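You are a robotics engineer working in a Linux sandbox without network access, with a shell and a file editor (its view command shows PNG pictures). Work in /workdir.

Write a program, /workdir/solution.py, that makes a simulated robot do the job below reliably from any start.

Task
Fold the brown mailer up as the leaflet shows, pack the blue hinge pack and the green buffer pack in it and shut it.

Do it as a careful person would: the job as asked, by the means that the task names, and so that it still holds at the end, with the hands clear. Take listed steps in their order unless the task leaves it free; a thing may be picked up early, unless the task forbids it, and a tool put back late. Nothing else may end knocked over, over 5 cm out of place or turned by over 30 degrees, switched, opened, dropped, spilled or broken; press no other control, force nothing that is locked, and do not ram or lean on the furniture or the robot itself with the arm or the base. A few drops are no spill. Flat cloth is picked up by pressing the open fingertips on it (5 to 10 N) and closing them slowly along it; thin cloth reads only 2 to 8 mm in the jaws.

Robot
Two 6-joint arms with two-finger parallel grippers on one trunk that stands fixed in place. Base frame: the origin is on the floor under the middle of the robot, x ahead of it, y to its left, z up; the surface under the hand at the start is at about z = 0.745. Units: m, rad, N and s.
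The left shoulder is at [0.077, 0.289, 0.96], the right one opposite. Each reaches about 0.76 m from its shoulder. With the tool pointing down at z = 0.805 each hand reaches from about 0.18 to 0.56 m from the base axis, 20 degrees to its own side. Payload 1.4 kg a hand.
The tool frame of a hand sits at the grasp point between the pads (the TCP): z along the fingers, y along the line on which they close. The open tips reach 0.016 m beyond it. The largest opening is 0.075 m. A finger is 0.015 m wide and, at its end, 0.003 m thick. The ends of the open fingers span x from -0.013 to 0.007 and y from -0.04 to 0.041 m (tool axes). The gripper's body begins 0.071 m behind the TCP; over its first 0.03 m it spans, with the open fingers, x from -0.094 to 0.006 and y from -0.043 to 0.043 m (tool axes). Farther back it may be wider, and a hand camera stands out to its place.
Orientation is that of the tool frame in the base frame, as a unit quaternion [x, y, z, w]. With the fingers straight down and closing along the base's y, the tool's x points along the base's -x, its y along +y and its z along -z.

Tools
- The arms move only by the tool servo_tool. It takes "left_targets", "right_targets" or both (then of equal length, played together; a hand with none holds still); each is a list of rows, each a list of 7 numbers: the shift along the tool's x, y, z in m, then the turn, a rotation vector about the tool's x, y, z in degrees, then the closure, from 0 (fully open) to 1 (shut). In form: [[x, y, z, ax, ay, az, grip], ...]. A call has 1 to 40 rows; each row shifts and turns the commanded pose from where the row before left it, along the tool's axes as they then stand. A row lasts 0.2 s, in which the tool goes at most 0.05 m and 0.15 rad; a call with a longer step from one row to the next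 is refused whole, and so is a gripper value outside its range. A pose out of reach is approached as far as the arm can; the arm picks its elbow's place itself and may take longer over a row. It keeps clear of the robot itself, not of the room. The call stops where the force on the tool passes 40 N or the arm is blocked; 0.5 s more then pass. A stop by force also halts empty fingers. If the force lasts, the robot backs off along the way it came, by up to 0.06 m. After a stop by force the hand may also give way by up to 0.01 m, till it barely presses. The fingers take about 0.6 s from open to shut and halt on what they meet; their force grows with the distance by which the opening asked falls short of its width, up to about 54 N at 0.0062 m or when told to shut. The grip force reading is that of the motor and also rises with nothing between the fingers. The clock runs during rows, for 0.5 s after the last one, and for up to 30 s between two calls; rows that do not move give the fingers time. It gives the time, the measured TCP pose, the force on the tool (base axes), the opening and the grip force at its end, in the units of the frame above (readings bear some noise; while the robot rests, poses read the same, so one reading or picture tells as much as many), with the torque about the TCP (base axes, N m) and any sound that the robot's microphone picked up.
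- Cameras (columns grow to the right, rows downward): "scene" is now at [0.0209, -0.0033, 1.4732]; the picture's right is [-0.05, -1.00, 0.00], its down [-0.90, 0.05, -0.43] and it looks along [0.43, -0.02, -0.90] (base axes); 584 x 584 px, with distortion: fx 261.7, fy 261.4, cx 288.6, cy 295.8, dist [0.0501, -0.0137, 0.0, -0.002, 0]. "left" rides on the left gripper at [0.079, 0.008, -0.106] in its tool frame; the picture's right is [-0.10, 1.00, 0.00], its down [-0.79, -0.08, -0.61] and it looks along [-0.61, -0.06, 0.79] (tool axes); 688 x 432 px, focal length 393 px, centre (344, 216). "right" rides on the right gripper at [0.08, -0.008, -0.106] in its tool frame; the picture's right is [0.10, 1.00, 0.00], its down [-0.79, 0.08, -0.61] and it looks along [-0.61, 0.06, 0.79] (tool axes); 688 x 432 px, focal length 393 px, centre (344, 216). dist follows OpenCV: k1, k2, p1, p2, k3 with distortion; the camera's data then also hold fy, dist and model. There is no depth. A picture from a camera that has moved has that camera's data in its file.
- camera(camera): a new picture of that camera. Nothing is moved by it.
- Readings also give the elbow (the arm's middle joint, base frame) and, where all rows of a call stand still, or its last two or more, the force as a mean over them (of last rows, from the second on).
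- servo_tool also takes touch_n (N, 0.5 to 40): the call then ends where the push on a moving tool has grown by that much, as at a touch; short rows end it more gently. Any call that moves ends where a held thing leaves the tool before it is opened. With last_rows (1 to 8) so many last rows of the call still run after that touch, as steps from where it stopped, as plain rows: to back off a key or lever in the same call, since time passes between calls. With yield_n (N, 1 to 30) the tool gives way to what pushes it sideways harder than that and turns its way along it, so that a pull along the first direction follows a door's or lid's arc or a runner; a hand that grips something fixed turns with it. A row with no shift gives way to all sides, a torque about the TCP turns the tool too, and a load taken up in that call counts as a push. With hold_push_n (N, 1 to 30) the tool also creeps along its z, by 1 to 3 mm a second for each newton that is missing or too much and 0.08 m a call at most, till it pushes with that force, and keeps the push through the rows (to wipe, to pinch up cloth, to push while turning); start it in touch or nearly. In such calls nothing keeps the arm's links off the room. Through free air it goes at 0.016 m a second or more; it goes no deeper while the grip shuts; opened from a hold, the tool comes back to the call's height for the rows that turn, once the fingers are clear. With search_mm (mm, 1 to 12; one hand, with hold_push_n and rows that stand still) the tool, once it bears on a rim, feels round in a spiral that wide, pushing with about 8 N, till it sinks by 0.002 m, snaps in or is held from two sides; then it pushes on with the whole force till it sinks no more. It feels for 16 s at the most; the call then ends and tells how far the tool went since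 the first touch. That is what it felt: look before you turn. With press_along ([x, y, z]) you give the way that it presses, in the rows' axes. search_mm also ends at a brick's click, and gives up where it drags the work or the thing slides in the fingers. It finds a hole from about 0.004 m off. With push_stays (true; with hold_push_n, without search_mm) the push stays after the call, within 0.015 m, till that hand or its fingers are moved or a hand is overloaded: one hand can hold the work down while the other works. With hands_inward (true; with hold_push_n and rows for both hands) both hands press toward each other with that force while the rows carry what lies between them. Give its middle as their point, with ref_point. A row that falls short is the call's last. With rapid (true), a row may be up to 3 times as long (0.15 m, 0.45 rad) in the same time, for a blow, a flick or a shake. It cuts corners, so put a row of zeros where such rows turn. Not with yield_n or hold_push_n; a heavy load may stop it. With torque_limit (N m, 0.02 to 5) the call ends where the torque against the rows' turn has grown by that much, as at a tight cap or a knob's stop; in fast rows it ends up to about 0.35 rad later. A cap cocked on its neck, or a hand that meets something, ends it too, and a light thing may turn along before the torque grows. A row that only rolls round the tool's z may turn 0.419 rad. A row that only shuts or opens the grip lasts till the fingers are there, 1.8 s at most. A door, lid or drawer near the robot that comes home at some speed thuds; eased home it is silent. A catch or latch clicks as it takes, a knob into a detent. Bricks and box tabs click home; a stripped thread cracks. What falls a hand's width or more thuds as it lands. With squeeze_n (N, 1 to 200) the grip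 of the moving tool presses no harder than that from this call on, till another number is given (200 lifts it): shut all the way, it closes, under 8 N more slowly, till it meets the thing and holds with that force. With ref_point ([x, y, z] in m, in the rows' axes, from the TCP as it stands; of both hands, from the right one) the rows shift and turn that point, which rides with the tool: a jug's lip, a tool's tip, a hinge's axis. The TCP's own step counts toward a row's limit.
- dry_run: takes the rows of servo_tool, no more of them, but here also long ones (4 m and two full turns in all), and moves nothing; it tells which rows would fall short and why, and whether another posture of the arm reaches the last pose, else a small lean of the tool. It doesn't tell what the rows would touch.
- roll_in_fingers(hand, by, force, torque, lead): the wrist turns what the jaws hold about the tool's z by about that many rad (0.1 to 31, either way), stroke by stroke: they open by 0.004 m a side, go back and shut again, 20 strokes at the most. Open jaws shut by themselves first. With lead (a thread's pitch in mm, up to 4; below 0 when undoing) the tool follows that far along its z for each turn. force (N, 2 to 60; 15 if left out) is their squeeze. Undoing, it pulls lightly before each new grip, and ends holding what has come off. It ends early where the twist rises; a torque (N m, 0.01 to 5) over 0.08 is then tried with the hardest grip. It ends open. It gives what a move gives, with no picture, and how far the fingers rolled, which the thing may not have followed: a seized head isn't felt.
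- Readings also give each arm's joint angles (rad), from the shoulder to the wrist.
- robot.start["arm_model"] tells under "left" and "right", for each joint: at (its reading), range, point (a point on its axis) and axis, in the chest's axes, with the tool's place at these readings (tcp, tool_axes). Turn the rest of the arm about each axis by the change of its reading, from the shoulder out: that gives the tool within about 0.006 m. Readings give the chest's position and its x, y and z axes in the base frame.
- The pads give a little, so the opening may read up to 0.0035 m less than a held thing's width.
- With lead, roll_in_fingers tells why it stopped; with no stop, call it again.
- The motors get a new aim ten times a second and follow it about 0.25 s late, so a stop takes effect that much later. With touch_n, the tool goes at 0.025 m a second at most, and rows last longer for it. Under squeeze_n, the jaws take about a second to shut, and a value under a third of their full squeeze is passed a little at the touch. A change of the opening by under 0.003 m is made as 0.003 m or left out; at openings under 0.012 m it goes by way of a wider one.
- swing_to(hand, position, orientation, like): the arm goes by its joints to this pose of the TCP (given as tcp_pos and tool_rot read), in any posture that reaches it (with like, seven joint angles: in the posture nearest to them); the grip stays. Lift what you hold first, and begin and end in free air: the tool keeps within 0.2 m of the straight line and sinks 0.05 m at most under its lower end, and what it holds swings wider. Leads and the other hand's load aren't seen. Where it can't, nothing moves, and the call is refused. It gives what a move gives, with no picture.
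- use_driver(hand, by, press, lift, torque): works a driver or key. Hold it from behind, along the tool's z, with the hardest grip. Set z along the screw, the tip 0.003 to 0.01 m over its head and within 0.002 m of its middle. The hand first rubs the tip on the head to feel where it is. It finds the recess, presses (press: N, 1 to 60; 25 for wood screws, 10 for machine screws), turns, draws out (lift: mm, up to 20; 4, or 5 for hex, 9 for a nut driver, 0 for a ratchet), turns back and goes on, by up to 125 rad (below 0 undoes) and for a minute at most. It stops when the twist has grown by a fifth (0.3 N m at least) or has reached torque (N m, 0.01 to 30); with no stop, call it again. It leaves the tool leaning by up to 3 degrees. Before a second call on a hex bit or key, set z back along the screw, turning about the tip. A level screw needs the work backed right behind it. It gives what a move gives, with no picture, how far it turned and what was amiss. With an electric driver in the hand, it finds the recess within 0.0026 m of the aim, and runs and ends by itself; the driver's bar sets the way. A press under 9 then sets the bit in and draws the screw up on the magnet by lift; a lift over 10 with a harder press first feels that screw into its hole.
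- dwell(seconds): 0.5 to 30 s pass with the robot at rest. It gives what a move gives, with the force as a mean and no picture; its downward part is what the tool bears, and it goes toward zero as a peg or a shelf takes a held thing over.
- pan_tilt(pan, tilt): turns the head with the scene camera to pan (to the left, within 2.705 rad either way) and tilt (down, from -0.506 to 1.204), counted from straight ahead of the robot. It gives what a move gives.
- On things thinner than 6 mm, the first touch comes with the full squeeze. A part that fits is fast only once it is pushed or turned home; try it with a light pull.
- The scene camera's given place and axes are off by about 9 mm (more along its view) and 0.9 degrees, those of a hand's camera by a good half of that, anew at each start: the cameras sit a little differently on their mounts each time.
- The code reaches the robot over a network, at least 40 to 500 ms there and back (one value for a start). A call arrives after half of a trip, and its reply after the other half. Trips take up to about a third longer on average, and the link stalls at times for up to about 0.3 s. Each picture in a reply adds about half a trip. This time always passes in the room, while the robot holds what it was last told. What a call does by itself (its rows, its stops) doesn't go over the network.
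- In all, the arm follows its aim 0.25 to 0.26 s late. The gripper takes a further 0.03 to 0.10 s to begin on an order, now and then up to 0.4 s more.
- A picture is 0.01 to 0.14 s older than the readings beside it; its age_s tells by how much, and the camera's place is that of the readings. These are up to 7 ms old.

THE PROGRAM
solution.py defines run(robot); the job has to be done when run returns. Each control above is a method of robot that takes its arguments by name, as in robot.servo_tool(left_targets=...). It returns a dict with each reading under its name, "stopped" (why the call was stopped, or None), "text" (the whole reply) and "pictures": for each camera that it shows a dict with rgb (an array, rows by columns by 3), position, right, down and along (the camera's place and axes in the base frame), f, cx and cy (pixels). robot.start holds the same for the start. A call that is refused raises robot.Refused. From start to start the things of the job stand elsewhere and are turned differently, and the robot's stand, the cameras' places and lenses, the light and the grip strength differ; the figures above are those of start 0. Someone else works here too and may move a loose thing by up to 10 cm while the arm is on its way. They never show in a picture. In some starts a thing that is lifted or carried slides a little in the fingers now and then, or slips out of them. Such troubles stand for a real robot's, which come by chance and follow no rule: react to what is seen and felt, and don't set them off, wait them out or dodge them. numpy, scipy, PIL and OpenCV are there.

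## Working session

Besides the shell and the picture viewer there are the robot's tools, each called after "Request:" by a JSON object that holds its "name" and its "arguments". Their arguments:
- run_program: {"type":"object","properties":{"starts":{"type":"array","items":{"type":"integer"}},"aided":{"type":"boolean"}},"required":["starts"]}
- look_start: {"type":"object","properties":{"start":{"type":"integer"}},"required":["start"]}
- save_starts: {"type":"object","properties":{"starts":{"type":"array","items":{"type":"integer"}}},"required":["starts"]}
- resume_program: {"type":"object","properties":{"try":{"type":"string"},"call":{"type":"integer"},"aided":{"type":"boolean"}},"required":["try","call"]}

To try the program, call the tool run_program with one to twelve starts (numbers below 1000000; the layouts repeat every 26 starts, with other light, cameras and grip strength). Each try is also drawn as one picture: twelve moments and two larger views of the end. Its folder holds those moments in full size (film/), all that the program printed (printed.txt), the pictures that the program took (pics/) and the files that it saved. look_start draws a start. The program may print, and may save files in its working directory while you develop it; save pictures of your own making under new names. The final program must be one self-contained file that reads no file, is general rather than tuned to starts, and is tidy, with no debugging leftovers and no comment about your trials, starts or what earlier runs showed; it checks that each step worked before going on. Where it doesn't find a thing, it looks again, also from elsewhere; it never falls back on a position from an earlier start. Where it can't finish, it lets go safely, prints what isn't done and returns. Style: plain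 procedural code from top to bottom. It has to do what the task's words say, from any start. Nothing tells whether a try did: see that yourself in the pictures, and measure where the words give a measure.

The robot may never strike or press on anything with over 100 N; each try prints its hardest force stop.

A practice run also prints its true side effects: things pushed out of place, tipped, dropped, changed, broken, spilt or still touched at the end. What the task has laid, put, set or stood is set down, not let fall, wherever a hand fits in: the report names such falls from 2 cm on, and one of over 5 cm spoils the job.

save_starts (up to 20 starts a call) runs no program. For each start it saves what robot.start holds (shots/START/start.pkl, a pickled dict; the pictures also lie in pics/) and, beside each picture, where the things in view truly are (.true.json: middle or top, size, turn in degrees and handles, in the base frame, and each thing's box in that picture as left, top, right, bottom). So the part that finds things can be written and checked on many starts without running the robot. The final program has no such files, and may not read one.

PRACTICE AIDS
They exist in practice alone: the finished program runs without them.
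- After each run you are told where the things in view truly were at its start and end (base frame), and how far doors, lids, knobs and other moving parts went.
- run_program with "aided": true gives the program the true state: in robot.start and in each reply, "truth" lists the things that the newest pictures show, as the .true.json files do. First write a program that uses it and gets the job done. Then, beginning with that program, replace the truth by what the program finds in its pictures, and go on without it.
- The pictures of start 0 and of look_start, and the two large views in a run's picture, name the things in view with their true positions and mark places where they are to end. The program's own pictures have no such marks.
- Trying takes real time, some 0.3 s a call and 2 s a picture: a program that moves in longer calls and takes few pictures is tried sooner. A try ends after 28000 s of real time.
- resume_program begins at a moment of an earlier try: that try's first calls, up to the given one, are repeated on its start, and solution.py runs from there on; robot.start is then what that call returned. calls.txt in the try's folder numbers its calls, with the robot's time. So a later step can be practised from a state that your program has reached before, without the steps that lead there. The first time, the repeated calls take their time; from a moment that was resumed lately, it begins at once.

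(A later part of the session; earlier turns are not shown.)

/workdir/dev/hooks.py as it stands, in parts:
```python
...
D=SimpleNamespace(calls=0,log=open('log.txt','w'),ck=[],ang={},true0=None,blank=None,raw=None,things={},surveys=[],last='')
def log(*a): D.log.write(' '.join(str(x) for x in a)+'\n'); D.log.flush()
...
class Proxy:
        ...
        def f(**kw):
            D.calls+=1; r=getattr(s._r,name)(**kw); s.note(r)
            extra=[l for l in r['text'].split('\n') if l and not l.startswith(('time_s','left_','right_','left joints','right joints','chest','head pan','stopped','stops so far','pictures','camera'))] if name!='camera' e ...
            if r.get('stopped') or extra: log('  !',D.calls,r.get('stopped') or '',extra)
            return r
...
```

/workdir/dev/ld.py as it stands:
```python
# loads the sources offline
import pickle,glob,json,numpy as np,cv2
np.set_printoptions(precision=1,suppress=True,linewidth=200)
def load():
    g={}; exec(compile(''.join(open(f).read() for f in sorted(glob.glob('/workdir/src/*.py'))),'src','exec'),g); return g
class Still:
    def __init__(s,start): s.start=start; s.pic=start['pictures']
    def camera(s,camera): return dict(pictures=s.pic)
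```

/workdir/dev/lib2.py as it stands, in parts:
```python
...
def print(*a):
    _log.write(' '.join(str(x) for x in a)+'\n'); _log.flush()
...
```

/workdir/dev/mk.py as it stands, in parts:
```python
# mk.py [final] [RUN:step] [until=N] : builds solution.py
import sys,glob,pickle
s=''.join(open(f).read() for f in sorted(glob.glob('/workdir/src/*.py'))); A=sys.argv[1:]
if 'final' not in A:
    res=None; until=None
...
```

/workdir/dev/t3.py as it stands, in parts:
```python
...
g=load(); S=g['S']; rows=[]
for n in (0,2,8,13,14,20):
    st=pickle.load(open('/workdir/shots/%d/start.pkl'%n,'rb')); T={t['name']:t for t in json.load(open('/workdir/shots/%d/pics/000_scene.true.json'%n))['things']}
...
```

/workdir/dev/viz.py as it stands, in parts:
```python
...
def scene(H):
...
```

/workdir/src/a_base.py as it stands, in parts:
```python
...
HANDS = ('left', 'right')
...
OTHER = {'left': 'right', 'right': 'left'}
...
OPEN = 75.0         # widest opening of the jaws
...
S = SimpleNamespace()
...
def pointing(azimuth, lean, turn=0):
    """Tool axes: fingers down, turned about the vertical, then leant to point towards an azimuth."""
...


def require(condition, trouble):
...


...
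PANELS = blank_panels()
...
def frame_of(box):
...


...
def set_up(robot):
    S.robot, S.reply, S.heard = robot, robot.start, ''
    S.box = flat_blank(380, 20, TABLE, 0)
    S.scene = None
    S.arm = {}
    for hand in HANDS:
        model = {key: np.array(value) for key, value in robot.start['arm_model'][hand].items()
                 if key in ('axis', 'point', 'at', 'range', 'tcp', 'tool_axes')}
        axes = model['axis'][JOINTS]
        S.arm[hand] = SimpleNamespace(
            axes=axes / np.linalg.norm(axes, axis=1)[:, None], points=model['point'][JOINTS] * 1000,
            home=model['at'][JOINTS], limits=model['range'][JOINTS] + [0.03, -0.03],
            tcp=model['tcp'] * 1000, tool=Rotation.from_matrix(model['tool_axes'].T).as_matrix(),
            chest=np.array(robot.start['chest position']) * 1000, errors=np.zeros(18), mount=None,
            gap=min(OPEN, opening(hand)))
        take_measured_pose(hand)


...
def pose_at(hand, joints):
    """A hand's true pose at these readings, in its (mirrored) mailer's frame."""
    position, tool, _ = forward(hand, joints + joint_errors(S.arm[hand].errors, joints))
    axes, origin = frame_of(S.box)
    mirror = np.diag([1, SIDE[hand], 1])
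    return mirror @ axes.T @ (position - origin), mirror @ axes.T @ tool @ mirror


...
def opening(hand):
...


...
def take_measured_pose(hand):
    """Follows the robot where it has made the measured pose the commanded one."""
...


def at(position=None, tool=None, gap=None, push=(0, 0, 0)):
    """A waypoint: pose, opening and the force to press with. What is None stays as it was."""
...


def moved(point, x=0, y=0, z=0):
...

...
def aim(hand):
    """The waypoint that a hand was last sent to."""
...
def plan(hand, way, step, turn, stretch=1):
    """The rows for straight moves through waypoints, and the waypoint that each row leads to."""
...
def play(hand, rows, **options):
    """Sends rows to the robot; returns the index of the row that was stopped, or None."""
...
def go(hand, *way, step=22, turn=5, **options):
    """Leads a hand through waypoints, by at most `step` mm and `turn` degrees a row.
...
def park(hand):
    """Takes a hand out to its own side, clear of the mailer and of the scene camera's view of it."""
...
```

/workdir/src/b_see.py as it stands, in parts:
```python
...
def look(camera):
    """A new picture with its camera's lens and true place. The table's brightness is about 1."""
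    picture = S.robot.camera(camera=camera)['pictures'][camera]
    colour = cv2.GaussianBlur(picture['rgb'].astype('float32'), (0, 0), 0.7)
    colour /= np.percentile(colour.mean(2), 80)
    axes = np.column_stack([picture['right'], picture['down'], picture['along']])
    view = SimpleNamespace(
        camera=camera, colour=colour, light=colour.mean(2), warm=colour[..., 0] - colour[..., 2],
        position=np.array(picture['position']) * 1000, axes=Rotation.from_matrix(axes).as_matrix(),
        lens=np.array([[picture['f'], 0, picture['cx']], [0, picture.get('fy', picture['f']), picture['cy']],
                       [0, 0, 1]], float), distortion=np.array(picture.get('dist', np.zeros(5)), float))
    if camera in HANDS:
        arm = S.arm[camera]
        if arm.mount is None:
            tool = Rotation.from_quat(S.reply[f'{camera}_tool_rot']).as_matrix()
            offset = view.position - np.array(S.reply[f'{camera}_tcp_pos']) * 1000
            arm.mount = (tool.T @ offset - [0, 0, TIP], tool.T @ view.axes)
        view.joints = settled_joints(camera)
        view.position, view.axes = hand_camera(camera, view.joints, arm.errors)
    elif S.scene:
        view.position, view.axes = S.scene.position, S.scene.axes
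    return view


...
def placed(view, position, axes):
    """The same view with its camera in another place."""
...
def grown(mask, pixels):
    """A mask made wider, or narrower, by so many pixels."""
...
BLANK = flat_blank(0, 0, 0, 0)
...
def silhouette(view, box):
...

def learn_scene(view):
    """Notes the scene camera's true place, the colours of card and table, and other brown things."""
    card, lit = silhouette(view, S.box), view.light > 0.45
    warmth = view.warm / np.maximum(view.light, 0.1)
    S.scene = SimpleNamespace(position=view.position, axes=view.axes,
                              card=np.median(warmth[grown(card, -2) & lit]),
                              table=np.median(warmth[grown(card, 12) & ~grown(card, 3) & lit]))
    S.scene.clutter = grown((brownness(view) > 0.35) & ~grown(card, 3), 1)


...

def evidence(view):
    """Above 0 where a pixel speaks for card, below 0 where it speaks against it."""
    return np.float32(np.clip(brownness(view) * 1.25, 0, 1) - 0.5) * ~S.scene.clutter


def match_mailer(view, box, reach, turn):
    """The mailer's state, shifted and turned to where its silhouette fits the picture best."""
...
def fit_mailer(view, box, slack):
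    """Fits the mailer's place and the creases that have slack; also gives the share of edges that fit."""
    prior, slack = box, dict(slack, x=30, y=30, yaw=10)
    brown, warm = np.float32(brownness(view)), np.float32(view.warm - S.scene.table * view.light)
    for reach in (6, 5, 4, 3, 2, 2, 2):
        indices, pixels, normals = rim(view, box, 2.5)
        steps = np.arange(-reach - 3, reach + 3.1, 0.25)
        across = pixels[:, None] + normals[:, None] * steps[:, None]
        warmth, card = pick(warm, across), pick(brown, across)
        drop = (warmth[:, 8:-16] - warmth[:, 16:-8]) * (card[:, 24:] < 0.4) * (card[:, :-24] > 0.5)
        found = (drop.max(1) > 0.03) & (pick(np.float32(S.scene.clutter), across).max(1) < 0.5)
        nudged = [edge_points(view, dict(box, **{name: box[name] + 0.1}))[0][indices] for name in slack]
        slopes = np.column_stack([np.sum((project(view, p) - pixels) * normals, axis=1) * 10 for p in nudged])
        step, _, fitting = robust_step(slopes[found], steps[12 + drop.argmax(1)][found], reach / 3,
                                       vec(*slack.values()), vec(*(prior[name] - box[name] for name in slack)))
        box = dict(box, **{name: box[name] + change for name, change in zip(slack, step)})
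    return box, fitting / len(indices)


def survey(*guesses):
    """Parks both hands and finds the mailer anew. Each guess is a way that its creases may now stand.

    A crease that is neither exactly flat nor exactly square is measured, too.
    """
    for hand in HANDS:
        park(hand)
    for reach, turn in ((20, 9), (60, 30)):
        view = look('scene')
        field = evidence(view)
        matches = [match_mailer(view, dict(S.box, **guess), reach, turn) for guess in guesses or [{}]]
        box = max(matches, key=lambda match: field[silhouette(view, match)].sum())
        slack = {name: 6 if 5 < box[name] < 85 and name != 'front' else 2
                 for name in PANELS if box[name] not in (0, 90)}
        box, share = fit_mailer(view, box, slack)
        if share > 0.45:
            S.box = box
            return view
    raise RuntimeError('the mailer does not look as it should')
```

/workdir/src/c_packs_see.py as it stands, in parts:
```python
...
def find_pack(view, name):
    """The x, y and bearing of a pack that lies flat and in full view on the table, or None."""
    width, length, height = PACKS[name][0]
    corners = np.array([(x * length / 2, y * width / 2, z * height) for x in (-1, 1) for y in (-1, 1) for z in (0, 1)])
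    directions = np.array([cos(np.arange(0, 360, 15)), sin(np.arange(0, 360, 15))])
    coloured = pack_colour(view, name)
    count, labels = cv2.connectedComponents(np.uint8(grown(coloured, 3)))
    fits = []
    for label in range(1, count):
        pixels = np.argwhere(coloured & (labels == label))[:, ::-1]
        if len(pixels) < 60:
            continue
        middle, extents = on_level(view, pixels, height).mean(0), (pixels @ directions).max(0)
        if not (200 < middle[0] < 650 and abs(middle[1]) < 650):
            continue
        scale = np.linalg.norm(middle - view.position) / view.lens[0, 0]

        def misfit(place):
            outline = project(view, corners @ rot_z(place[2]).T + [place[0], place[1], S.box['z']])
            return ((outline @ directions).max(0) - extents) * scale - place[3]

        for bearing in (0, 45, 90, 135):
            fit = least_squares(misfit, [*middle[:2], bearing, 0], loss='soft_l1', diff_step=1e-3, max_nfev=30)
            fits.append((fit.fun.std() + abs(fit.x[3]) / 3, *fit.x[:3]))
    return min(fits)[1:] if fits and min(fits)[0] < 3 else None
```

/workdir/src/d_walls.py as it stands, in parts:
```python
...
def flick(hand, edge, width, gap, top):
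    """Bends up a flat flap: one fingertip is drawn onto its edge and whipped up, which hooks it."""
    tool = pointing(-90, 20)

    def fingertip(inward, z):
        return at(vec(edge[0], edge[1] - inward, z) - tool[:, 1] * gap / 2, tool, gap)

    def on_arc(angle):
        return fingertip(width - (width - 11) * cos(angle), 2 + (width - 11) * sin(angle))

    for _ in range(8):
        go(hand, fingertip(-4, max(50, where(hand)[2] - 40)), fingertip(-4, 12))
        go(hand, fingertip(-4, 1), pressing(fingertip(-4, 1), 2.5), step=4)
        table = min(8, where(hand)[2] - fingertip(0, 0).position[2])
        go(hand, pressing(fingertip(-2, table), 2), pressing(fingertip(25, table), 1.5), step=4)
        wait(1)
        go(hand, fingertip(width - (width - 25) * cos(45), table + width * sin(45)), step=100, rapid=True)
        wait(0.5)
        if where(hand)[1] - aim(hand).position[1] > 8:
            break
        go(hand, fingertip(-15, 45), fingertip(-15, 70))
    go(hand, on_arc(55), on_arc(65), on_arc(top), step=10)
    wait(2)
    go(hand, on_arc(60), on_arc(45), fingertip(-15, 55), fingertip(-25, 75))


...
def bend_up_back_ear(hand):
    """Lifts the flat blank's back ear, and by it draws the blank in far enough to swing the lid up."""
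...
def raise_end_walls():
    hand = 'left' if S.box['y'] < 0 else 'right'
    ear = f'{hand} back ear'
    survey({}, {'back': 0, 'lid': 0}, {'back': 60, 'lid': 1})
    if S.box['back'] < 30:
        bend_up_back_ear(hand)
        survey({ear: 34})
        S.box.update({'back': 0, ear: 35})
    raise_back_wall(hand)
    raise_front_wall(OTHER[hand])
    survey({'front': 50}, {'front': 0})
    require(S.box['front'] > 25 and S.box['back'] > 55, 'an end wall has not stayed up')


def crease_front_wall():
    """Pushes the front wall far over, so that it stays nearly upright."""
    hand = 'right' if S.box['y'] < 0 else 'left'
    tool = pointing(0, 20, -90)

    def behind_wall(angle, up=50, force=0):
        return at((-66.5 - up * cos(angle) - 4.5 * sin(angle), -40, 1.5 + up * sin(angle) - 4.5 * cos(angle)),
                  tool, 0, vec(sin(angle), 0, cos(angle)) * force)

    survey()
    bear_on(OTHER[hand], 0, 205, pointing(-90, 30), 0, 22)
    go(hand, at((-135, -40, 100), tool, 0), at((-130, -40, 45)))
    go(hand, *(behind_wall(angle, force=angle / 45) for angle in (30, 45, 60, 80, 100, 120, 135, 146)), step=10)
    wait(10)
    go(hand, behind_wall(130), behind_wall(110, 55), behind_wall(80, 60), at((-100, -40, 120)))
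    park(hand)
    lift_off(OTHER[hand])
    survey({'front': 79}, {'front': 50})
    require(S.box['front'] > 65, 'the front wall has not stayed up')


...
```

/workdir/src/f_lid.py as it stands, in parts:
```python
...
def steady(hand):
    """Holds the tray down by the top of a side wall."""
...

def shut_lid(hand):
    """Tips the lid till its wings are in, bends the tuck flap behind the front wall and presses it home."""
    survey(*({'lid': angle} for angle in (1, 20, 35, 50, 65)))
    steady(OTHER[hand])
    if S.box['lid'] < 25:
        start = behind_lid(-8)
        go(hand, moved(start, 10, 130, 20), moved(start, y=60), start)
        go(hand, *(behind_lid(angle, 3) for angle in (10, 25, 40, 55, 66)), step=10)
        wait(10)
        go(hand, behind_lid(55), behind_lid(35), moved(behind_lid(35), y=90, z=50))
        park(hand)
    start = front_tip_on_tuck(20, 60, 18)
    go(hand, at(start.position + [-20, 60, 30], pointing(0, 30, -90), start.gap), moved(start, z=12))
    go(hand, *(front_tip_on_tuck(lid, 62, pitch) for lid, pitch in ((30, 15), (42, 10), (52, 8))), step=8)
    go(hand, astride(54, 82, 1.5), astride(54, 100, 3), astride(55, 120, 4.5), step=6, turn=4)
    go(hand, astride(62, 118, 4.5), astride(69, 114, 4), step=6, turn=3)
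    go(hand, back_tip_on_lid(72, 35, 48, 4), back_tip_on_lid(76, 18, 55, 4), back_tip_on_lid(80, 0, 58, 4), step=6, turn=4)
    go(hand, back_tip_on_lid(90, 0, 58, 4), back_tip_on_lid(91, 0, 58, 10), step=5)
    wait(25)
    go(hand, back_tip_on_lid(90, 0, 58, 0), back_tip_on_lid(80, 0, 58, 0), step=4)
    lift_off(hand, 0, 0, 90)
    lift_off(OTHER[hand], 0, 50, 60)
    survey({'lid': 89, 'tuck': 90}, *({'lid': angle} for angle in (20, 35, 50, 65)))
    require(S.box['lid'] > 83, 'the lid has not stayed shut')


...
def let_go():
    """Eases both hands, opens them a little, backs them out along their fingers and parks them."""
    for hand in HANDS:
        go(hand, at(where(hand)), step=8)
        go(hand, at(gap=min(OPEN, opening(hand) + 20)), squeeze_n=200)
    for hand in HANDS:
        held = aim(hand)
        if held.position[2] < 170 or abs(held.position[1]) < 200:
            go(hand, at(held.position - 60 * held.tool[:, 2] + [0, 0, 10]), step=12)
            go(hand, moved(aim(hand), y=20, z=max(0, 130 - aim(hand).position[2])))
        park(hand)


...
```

```bash
cd /workdir; grep -E "flick:(1[3-8])" runs/054_start7/log.txt | cut -c1-130 | head -42; ls runs/054_start7/pics | sed -n '1,200p' | grep scene | grep png | tr '\n' ' '
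```

```text
55 t=107 r flick:14 [ 96 129  11] e [ 1 24 -1] 4 F [-3 -5  4] op 75  | box [0 0 0] 0 
57 t=109 r flick:16 [96 95 58] e [1 0 3] 2 F [5 2 0] op 75  | box [0 0 0] 0 rbe=2
62 t=117 r flick:14 [ 95 128  11] e [ 0 23 -1] 4 F [-4 -4  4] op 75  | box [0 0 0] 0 
64 t=120 r flick:16 [ 97 102  60] e [2 8 6] 2 F [5 0 1] op 75  | box [0 0 0] 0 rbe=56
69 t=128 r flick:14 [ 94 115  12] e [-1 10 -1] 2 F [-4 -4  2] op 75  | box [0 0 0] 0 
71 t=131 r flick:16 [94 98 56] e [-1  3  1] 0 F [2 0 0] op 75  | box [0 0 0] 0 rbe=59
76 t=139 r flick:14 [ 96 118  11] e [ 1 14  0] 3 F [-3 -1  0] op 75  | box [0 0 0] 0 
78 t=141 r flick:16 [99 98 63] e [4 4 9] 1 F [-5 -2  0] op 75  | box [0 0 0] 0 rbe=60
83 t=150 r flick:14 [ 95 115  12] e [ 0 11 -1] 2 F [-3 -2  2] op 75  | box [0 0 0] 0 
85 t=152 r flick:16 [98 98 62] e [3 3 7] 1 F [4 0 0] op 75  | box [0 0 0] 0 rbe=60
90 t=160 r flick:14 [ 96 122  11] e [ 1 17 -1] 3 F [-4 -2  2] op 75  | box [0 0 0] 0 
92 t=163 r flick:16 [95 98 57] e [0 3 3] 1 F [ 1 -1  0] op 75  | box [0 0 0] 0 rbe=59
97 t=171 r flick:14 [ 97 123  11] e [ 2 18 -1] 3 F [-3 -3  3] op 75  | box [0 0 0] 0 
99 t=174 r flick:16 [94 99 56] e [-1  5  1] 1 F [-4 -2 -1] op 75  | box [0 0 0] 0 rbe=59
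104 t=182 r flick:14 [ 97 122  12] e [ 2 17 -1] 3 F [ 1 -3  5] op 75  | box [0 0 0] 0 
106 t=184 r flick:16 [94 99 53] e [-1  5 -2] 1 F [-2 -1 -2] op 75  | box [0 0 0] 0 rbe=58
206 t=471 r flick:14 [ -1 233   3] e [-1 24 -1] 4 F [-1 -6  6] op 30  | box [-1  0  0] 0 
208 t=473 r flick:16 [  0 221  52] e [ 0 26 -2] 5 F [-1 -4  0] op 30  | box [-1  0  0] 0 rI=13 rO=8 rT=13
287 t=676 l flick:14 [ -1 234   6] e [-1 25 -1] 5 F [2 6 5] op 29  | box [-2  0  0] 0 
289 t=678 l flick:16 [  1 195  61] e [1 0 3] 1 F [-1  0 -2] op 28  | box [-2 -1  0] 0 
294 t=687 l flick:14 [  0 232   4] e [ 0 23  0] 5 F [2 7 4] op 29  | box [-2 -1  0] 0 
296 t=689 l flick:16 [  0 216  54] e [ 0 21 -2] 5 F [0 5 0] op 29  | box [-2 -5  0] 0 lI=12 lO=10 lT=12
000_scene.png 005_scene.png 058_scene.png 061_scene.png 146_scene.png 171_scene.png 174_scene.png 188_scene.png 191_scene.png 211_scene.png 214_scene.png 234_scene.png 237_scene.png 304_scene.png 311_scene.png 314_scene.png 373_scene.png 380_scene.png 383_scene.png 393_scene.png 396_scene.png 399_scene.png 414_scene.png 417_scene.png 420_scene.png 445_scene.png 448_scene.png 464_scene.png 467_scene.png 489_scene.png 492_scene.png 514_scene.png 517_scene.png 540_scene.png 549_scene.png 567_scene.png 576_scene.png 594_scene.png 
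```

```bash
cd /workdir; python3 - <<'E'
import cv2,numpy as np
a=cv2.imread('runs/054_start7/pics/420_scene.png')[170:400,60:560]; b=cv2.imread('runs/054_start2/pics/'+sorted(f for f in __import__('os').listdir('runs/054_start2/pics') if f.endswith('scene.png'))[19])[170:400,60:560]
cv2.imwrite('/tmp/a.png',cv2.resize(np.vstack([a,b]),None,fx=2,fy=2,interpolation=cv2.INTER_CUBIC))
E
```

```text
(no output)
```

View /tmp/a.png

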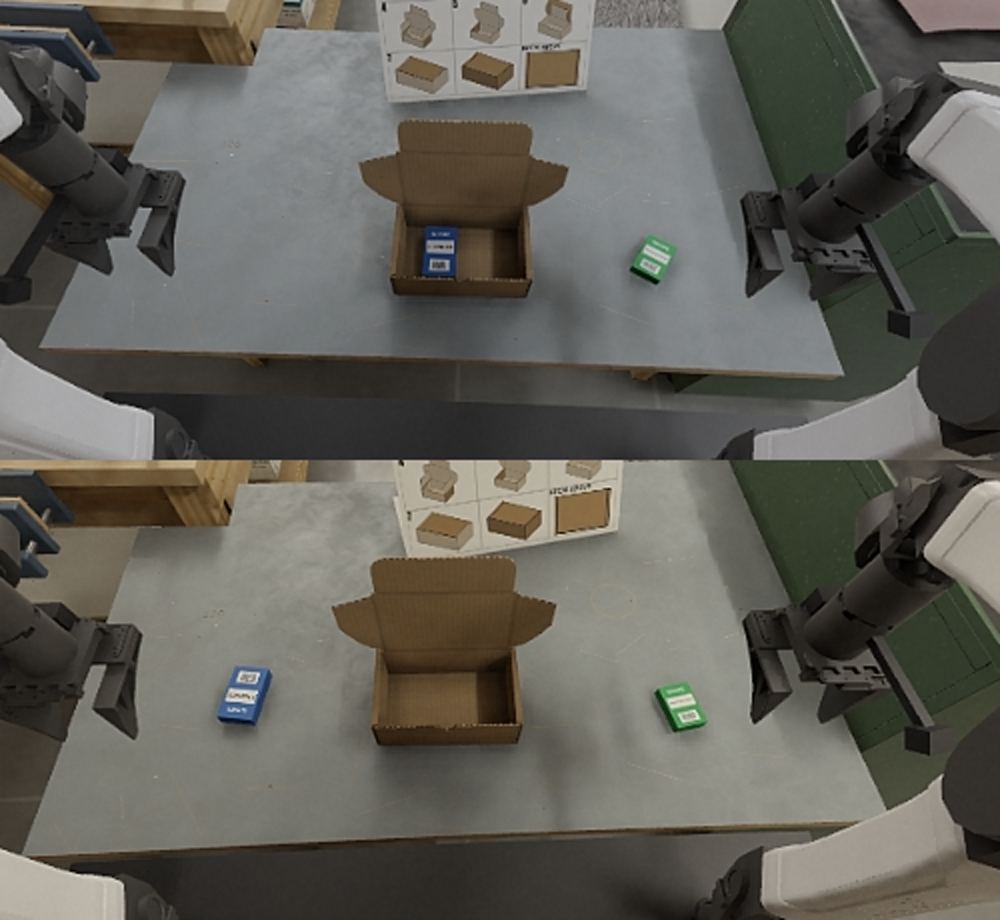

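```bash
cd /workdir; sed -i 's/for n in (0,2,8,13,14,20)/for n in (7,9,15,25)/' dev/t3.py; python3 dev/t3.py
```

```text
(no output)
```

View /tmp/a.png

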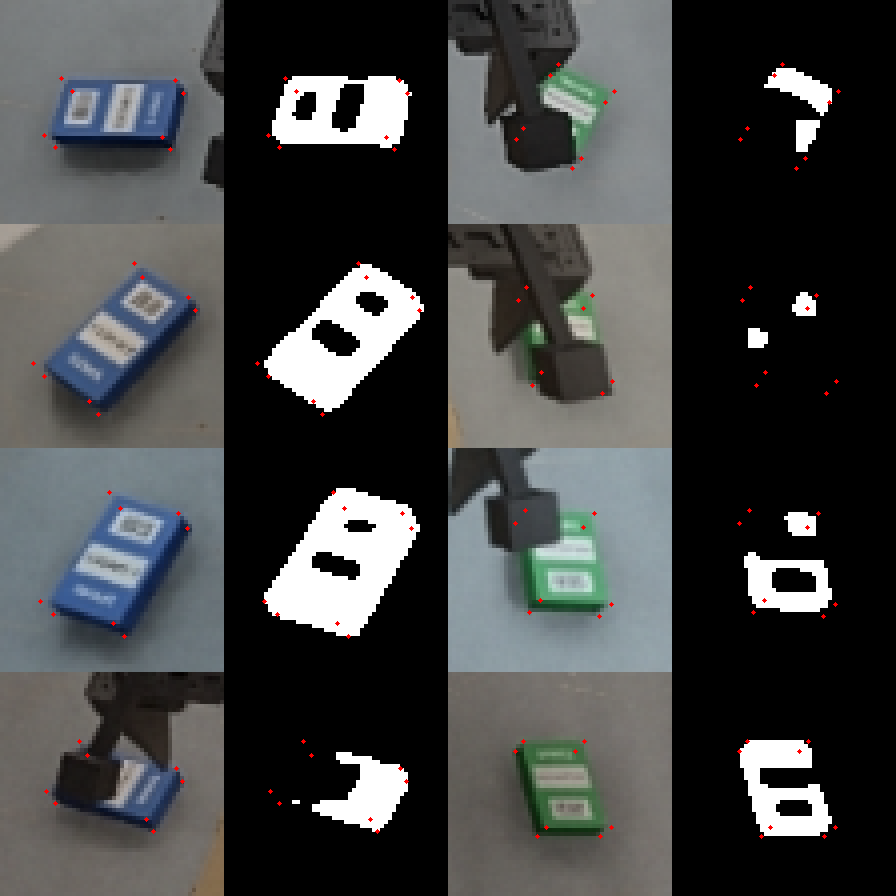

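```bash
cd /workdir; cat >> dev/ld.py <<'E'
def restore(g,run,step):
    """state at the beginning of a step of a run"""
    d=glob.glob('/workdir/runs/%s*'%run)[0]; ck=[c for c in pickle.load(open(d+'/ck.pkl','rb'))['ck'] if c['step']==step][0]; s,D=pickle.loads(ck['state']); vars(g['S']).update(s); return d,D
def picture(g,d,name):
    p=json.load(open('%s/pics/%s.json'%(d,name))); p['rgb']=cv2.imread('%s/pics/%s.png'%(d,name))[...,::-1].copy(); cam=name.split('_')[1]
    g['S'].robot=Still(dict(pictures={cam:p})); return p
E
ls runs/054_start7/pics | grep -E "^42" ; cat runs/054_start7/pics/420_scene.json | tr -d ' \n' | cut -c1-600; echo
python3 - <<'E'
import sys; sys.path.insert(0,'/workdir/dev')
from ld import *
g=load(); d,D=restore(g,'054_start7',9); picture(g,d,'420_scene'); v=g['look']('scene'); m=g['pack_colour'](v,'green buffer pack')
for r in m[283:316,370:402]: print(''.join('#' if x else '.' for x in r))
E
```

```text
420_scene.json
420_scene.png
422_left.json
422_left.png
424_left.json
424_left.png
426_left.json
426_left.png
428_left.json
428_left.png
{"position":[0.0252,0.002,1.4768],"right":[0.0285,-0.9996,0.0],"down":[-0.8775,-0.025,-0.4789],"along":[0.4787,0.0136,-0.8779],"f":240.9,"cx":288.6,"cy":295.8,"fy":240.6,"dist":[0.0501,-0.0137,0.0,-0.002,0],"model":"radial","age_s":0.099}

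................................
................................
................................
................................
...............#................
.............######.............
.............########...........
............###########.........
............#############.......
............###############.....
...........##...############....
..........##......##########....
..........##........########....
.........####.........######....
........######.........####.....
........########........###.....
.......###########.......#......
.......#####..######............
......#####.....#########.......
......#####.......#######.......
......######.......#####........
......#######......#####........
......#########....#####........
........###############.........
..........############..........
.............#########..........
...............######...........
................####............
................................
................................
................................
................................
................................
```

```bash
cd /workdir; python3 - <<'E'
import sys; sys.path.insert(0,'/workdir/dev')
from ld import *
g=load(); d,D=restore(g,'054_start7',9); picture(g,d,'420_scene'); v=g['look']('scene'); ls=g['least_squares']
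def f(*a,**k):
    r=ls(*a,**k); print(r.x,'%.2f'%r.fun.std(),r.nfev,r.fun); return r
g['least_squares']=f; print(g['find_pack'](v,'green buffer pack'))
E
```

```text
[ 432.6 -326.1  -27.4    4.4] 1.54 14 [-0.4 -4.4 -2.6  0.   1.   1.6  1.8 -1.2 -1.4 -0.3  0.5  0.9  1.  -3.1 -1.8 -0.5  1.3  1.1  0.1 -1.3 -0.4  1.1  0.9  0.4]
[ 432.6 -325.5   46.2    6.7] 7.89 22 [  8.2  11.1   9.1   0.5   0.5  -0.   -1.   -5.2 -11.9 -15.2  -7.    1.3   8.9  11.8  11.8   0.7   1.3  -0.3  -2.8  -5.6 -12.7 -13.4  -6.    1.3]
[ 432.2 -326.    79.6    6.2] 8.15 17 [  0.9  10.1  14.3   9.7   3.1  -4.1 -11.5 -15.1  -4.7  -2.6  -0.7   0.9   1.9   8.   13.9   8.8   3.1  -4.8 -13.3 -14.5  -4.3  -1.5  -0.3   0.4]
[ 432.6 -326.1  152.7    4.4] 1.54 14 [-0.4 -4.4 -2.6  0.   1.   1.6  1.8 -1.2 -1.4 -0.3  0.5  0.9  1.  -3.1 -1.8 -0.5  1.3  1.1  0.1 -1.3 -0.4  1.1  0.9  0.4]
None
```

```bash
cd /workdir; cat > dev/sub.py <<'E'
def sub(f,*pairs):
    p='/workdir/src/'+f; s=open(p).read()
    for a,b in zip(pairs[::2],pairs[1::2]):
        assert s.count(a)==1,(s.count(a),a); s=s.replace(a,b)
    open(p,'w').write(s)
def between(f,a,b,new):
    p='/workdir/src/'+f; s=open(p).read(); i=s.index(a); j=s.index(b,i) if b else len(s); open(p,'w').write(s[:i]+new+s[j:])
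E
python3 - <<'E'
import sys; sys.path.insert(0,'dev')
from sub import *
sub('c_packs_see.py',"grown(coloured, 3)","grown(coloured, 4)",
 "fits.append((fit.fun.std() + abs(fit.x[3]) / 3, *fit.x[:3]))","fits.append(((fit.fun.std() + abs(fit.x[3]) / 3) / (2.6 + 0.6 * scale), *fit.x[:3]))",
 "min(fits)[0] < 3 else","min(fits)[0] < 1 else")
sub('a_base.py',"    S.scene = None\n","    S.scene, S.tones = None, {}\n")
sub('b_see.py',"""[0, 0, 1]], float), distortion=np.array(picture.get('dist', np.zeros(5)), float))""",
"""[0, 0, 1]], float), distortion=np.array(picture.get('dist', np.zeros(5)), float),
        clutter=np.zeros(colour.shape[:2], bool))""",
"        view.position, view.axes = S.scene.position, S.scene.axes\n","        view.position, view.axes, view.clutter = S.scene.position, S.scene.axes, S.scene.clutter\n",
"""    axes, origin = frame_of(S.box)
    learn_scene(placed(view, origin + axes @ view.position, axes @ view.axes))
""","""    for camera in (*HANDS, 'scene'):
        learn_tones(next(sighting for sighting in sightings + [view] if sighting.camera == camera))
    axes, origin = frame_of(S.box)
    S.scene = SimpleNamespace(position=origin + axes @ view.position, axes=axes @ view.axes,
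                              clutter=grown((brownness(view) > 0.35) & ~grown(silhouette(view, BLANK), 3), 1))
    S.lead = 'left' if S.box['y'] < 0 else 'right'
""","* ~S.scene.clutter","* ~view.clutter","np.float32(S.scene.clutter)","np.float32(view.clutter)",
"np.float32(view.warm - S.scene.table * view.light)","np.float32(view.warm - S.tones[view.camera][0] * view.light)")
between('b_see.py',"def learn_scene","def evidence",'''def learn_tones(sighting):
    """Notes how warm the colours of the table and of the card are to a camera."""
    card, lit = silhouette(sighting, BLANK), sighting.light > 0.45
    warmth = sighting.warm / np.maximum(sighting.light, 0.1)
    S.tones[sighting.camera] = [np.median(warmth[part & lit]) for part in (grown(card, 12) & ~grown(card, 3), grown(card, -2))]


def brownness(view):
    """About 0 on the table and 1 on card."""
    table, card = S.tones[view.camera]
    return (view.warm - table * view.light) / np.maximum(view.light, 0.2) / (card - table)


''')
between('b_see.py',"def survey",None,'''def likeliest(view, boxes):
    field = evidence(view)
    return max(boxes, key=lambda box: field[silhouette(view, box)].sum())


def survey(*guesses):
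    """Parks both hands and finds the mailer anew. Each guess is a way that some creases may now stand.

    Those creases are measured, too, unless the best guess has them exactly flat or exactly square.
    """
    for hand in HANDS:
        park(hand)
    for reach, turn in ((20, 9), (60, 30)):
        view = look('scene')
        box = likeliest(view, [match_mailer(view, dict(S.box, **guess), reach, turn) for guess in guesses or [{}]])
        slack = {name: 6 if 5 < box[name] < 85 and name != 'front' else 2
                 for name in PANELS if box[name] not in (0, 90)}
        box, share = fit_mailer(view, box, slack)
        if share > 0.45:
            S.box.update({name: box[name] for name in {'x', 'y', 'yaw', 'back'}.union(*guesses)})
            return view
    raise RuntimeError('the mailer does not look as it should')
''')
sub('d_walls.py',"aim(hand).position[1] > 8:","aim(hand).position[1] > 6.5:",
"""    hand = 'left' if S.box['y'] < 0 else 'right'
    ear = f'{hand} back ear'
    survey({}, {'back': 0, 'lid': 0}, {'back': 60, 'lid': 1})
    if S.box['back'] < 30:
        bend_up_back_ear(hand)
        survey({ear: 34})
        S.box.update({'back': 0, ear: 35})
""","""    hand = S.lead
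    ear = f'{hand} back ear'
    survey({'back': 0}, {'back': 40}, {'back': 75})
    if S.box['back'] < 20:
        bend_up_back_ear(hand)
        survey({ear: 34}, {ear: 0})
        require(S.box[ear] > 15, 'the back ear has not stayed up')
        S.box['back'] = 0
""","    hand = 'right' if S.box['y'] < 0 else 'left'\n    tool = pointing(0, 20, -90)","    hand, tool = OTHER[S.lead], pointing(0, 20, -90)",
"""    hand = 'left' if S.box['y'] < 0 else 'right'
    if S.box[f'{hand} outer'] == 90 and order == 'second':
        hand = OTHER[hand]
""","""    hand = S.lead if order == 'first' else OTHER[S.lead]
""","    hand = 'left' if S.box['y'] < 0 else 'right'\n    survey()\n    grip","    hand = S.lead\n    survey()\n    grip")
sub('f_lid.py',"def shut_lid(hand):",'''def measure_lid(hand):
    """Looks at the lid from the side; from above, a half-open lid has the outline of a shut one."""
    survey(*({'lid': angle} for angle in (1, 20, 35, 89)))
    go(hand, at((0, 240, 160), pointing(-90, 15, -90), OPEN))
    S.box = likeliest(look(hand), [dict(S.box, lid=angle) for angle in range(91, -10, -2)])
    park(hand)
    return S.box['lid']


def shut_lid(hand):''',
"""    survey(*({'lid': angle} for angle in (1, 20, 35, 50, 65)))
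    steady(OTHER[hand])
    if S.box['lid'] < 25:""","""    lid = measure_lid(OTHER[hand])
    steady(OTHER[hand])
    if lid < 25:""",
"""    survey({'lid': 89, 'tuck': 90}, *({'lid': angle} for angle in (20, 35, 50, 65)))
    require(S.box['lid'] > 83,""","""    require(measure_lid(OTHER[hand]) > 84,""",
'''    """Eases both hands, opens them a little, backs them out along their fingers and parks them."""
    for hand in HANDS:
''','''    """Sets down a pack, eases both hands, opens them a little, backs them out and parks them."""
    for hand in HANDS:
        if S.arm[hand].gap == 0 and opening(hand) > 40:
            held = aim(hand)
            if play(hand, plan(hand, [moved(held, z=8 - held.position[2])], 5, 5)[0], touch_n=8) is not None:
                take_measured_pose(hand)
''')
E
cat >> dev/hooks.py <<'E'
_ml=measure_lid
def measure_lid(h):
    r=_ml(h); log('%d LID'%D.calls,r,'true',D.ang.get('Lid')); return r
E
cat > dev/s.sh <<'E'
#!/bin/bash
# s.sh RUN : short summary of each start
for d in /workdir/runs/$1*; do echo "## $(basename $d) flicks $(grep -c 'flick:16' $d/log.txt) $(grep -o 'misfit [0-9.]*' $d/log.txt | tr '\n' ' ')"; awk '/^== STEP/{s=$3} /FAILED|POOR|Traceback|Error|LID|^== END/||(/^  ! /&&!/heard: click, click/){print "  [" s "] " substr($0,1,170)}' $d/log.txt; done
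E
chmod +x dev/s.sh; python3 dev/t2.py | cut -d'|' -f2,3 | grep -c None; python3 dev/mk.py
```

```text
6
1544 lines
```

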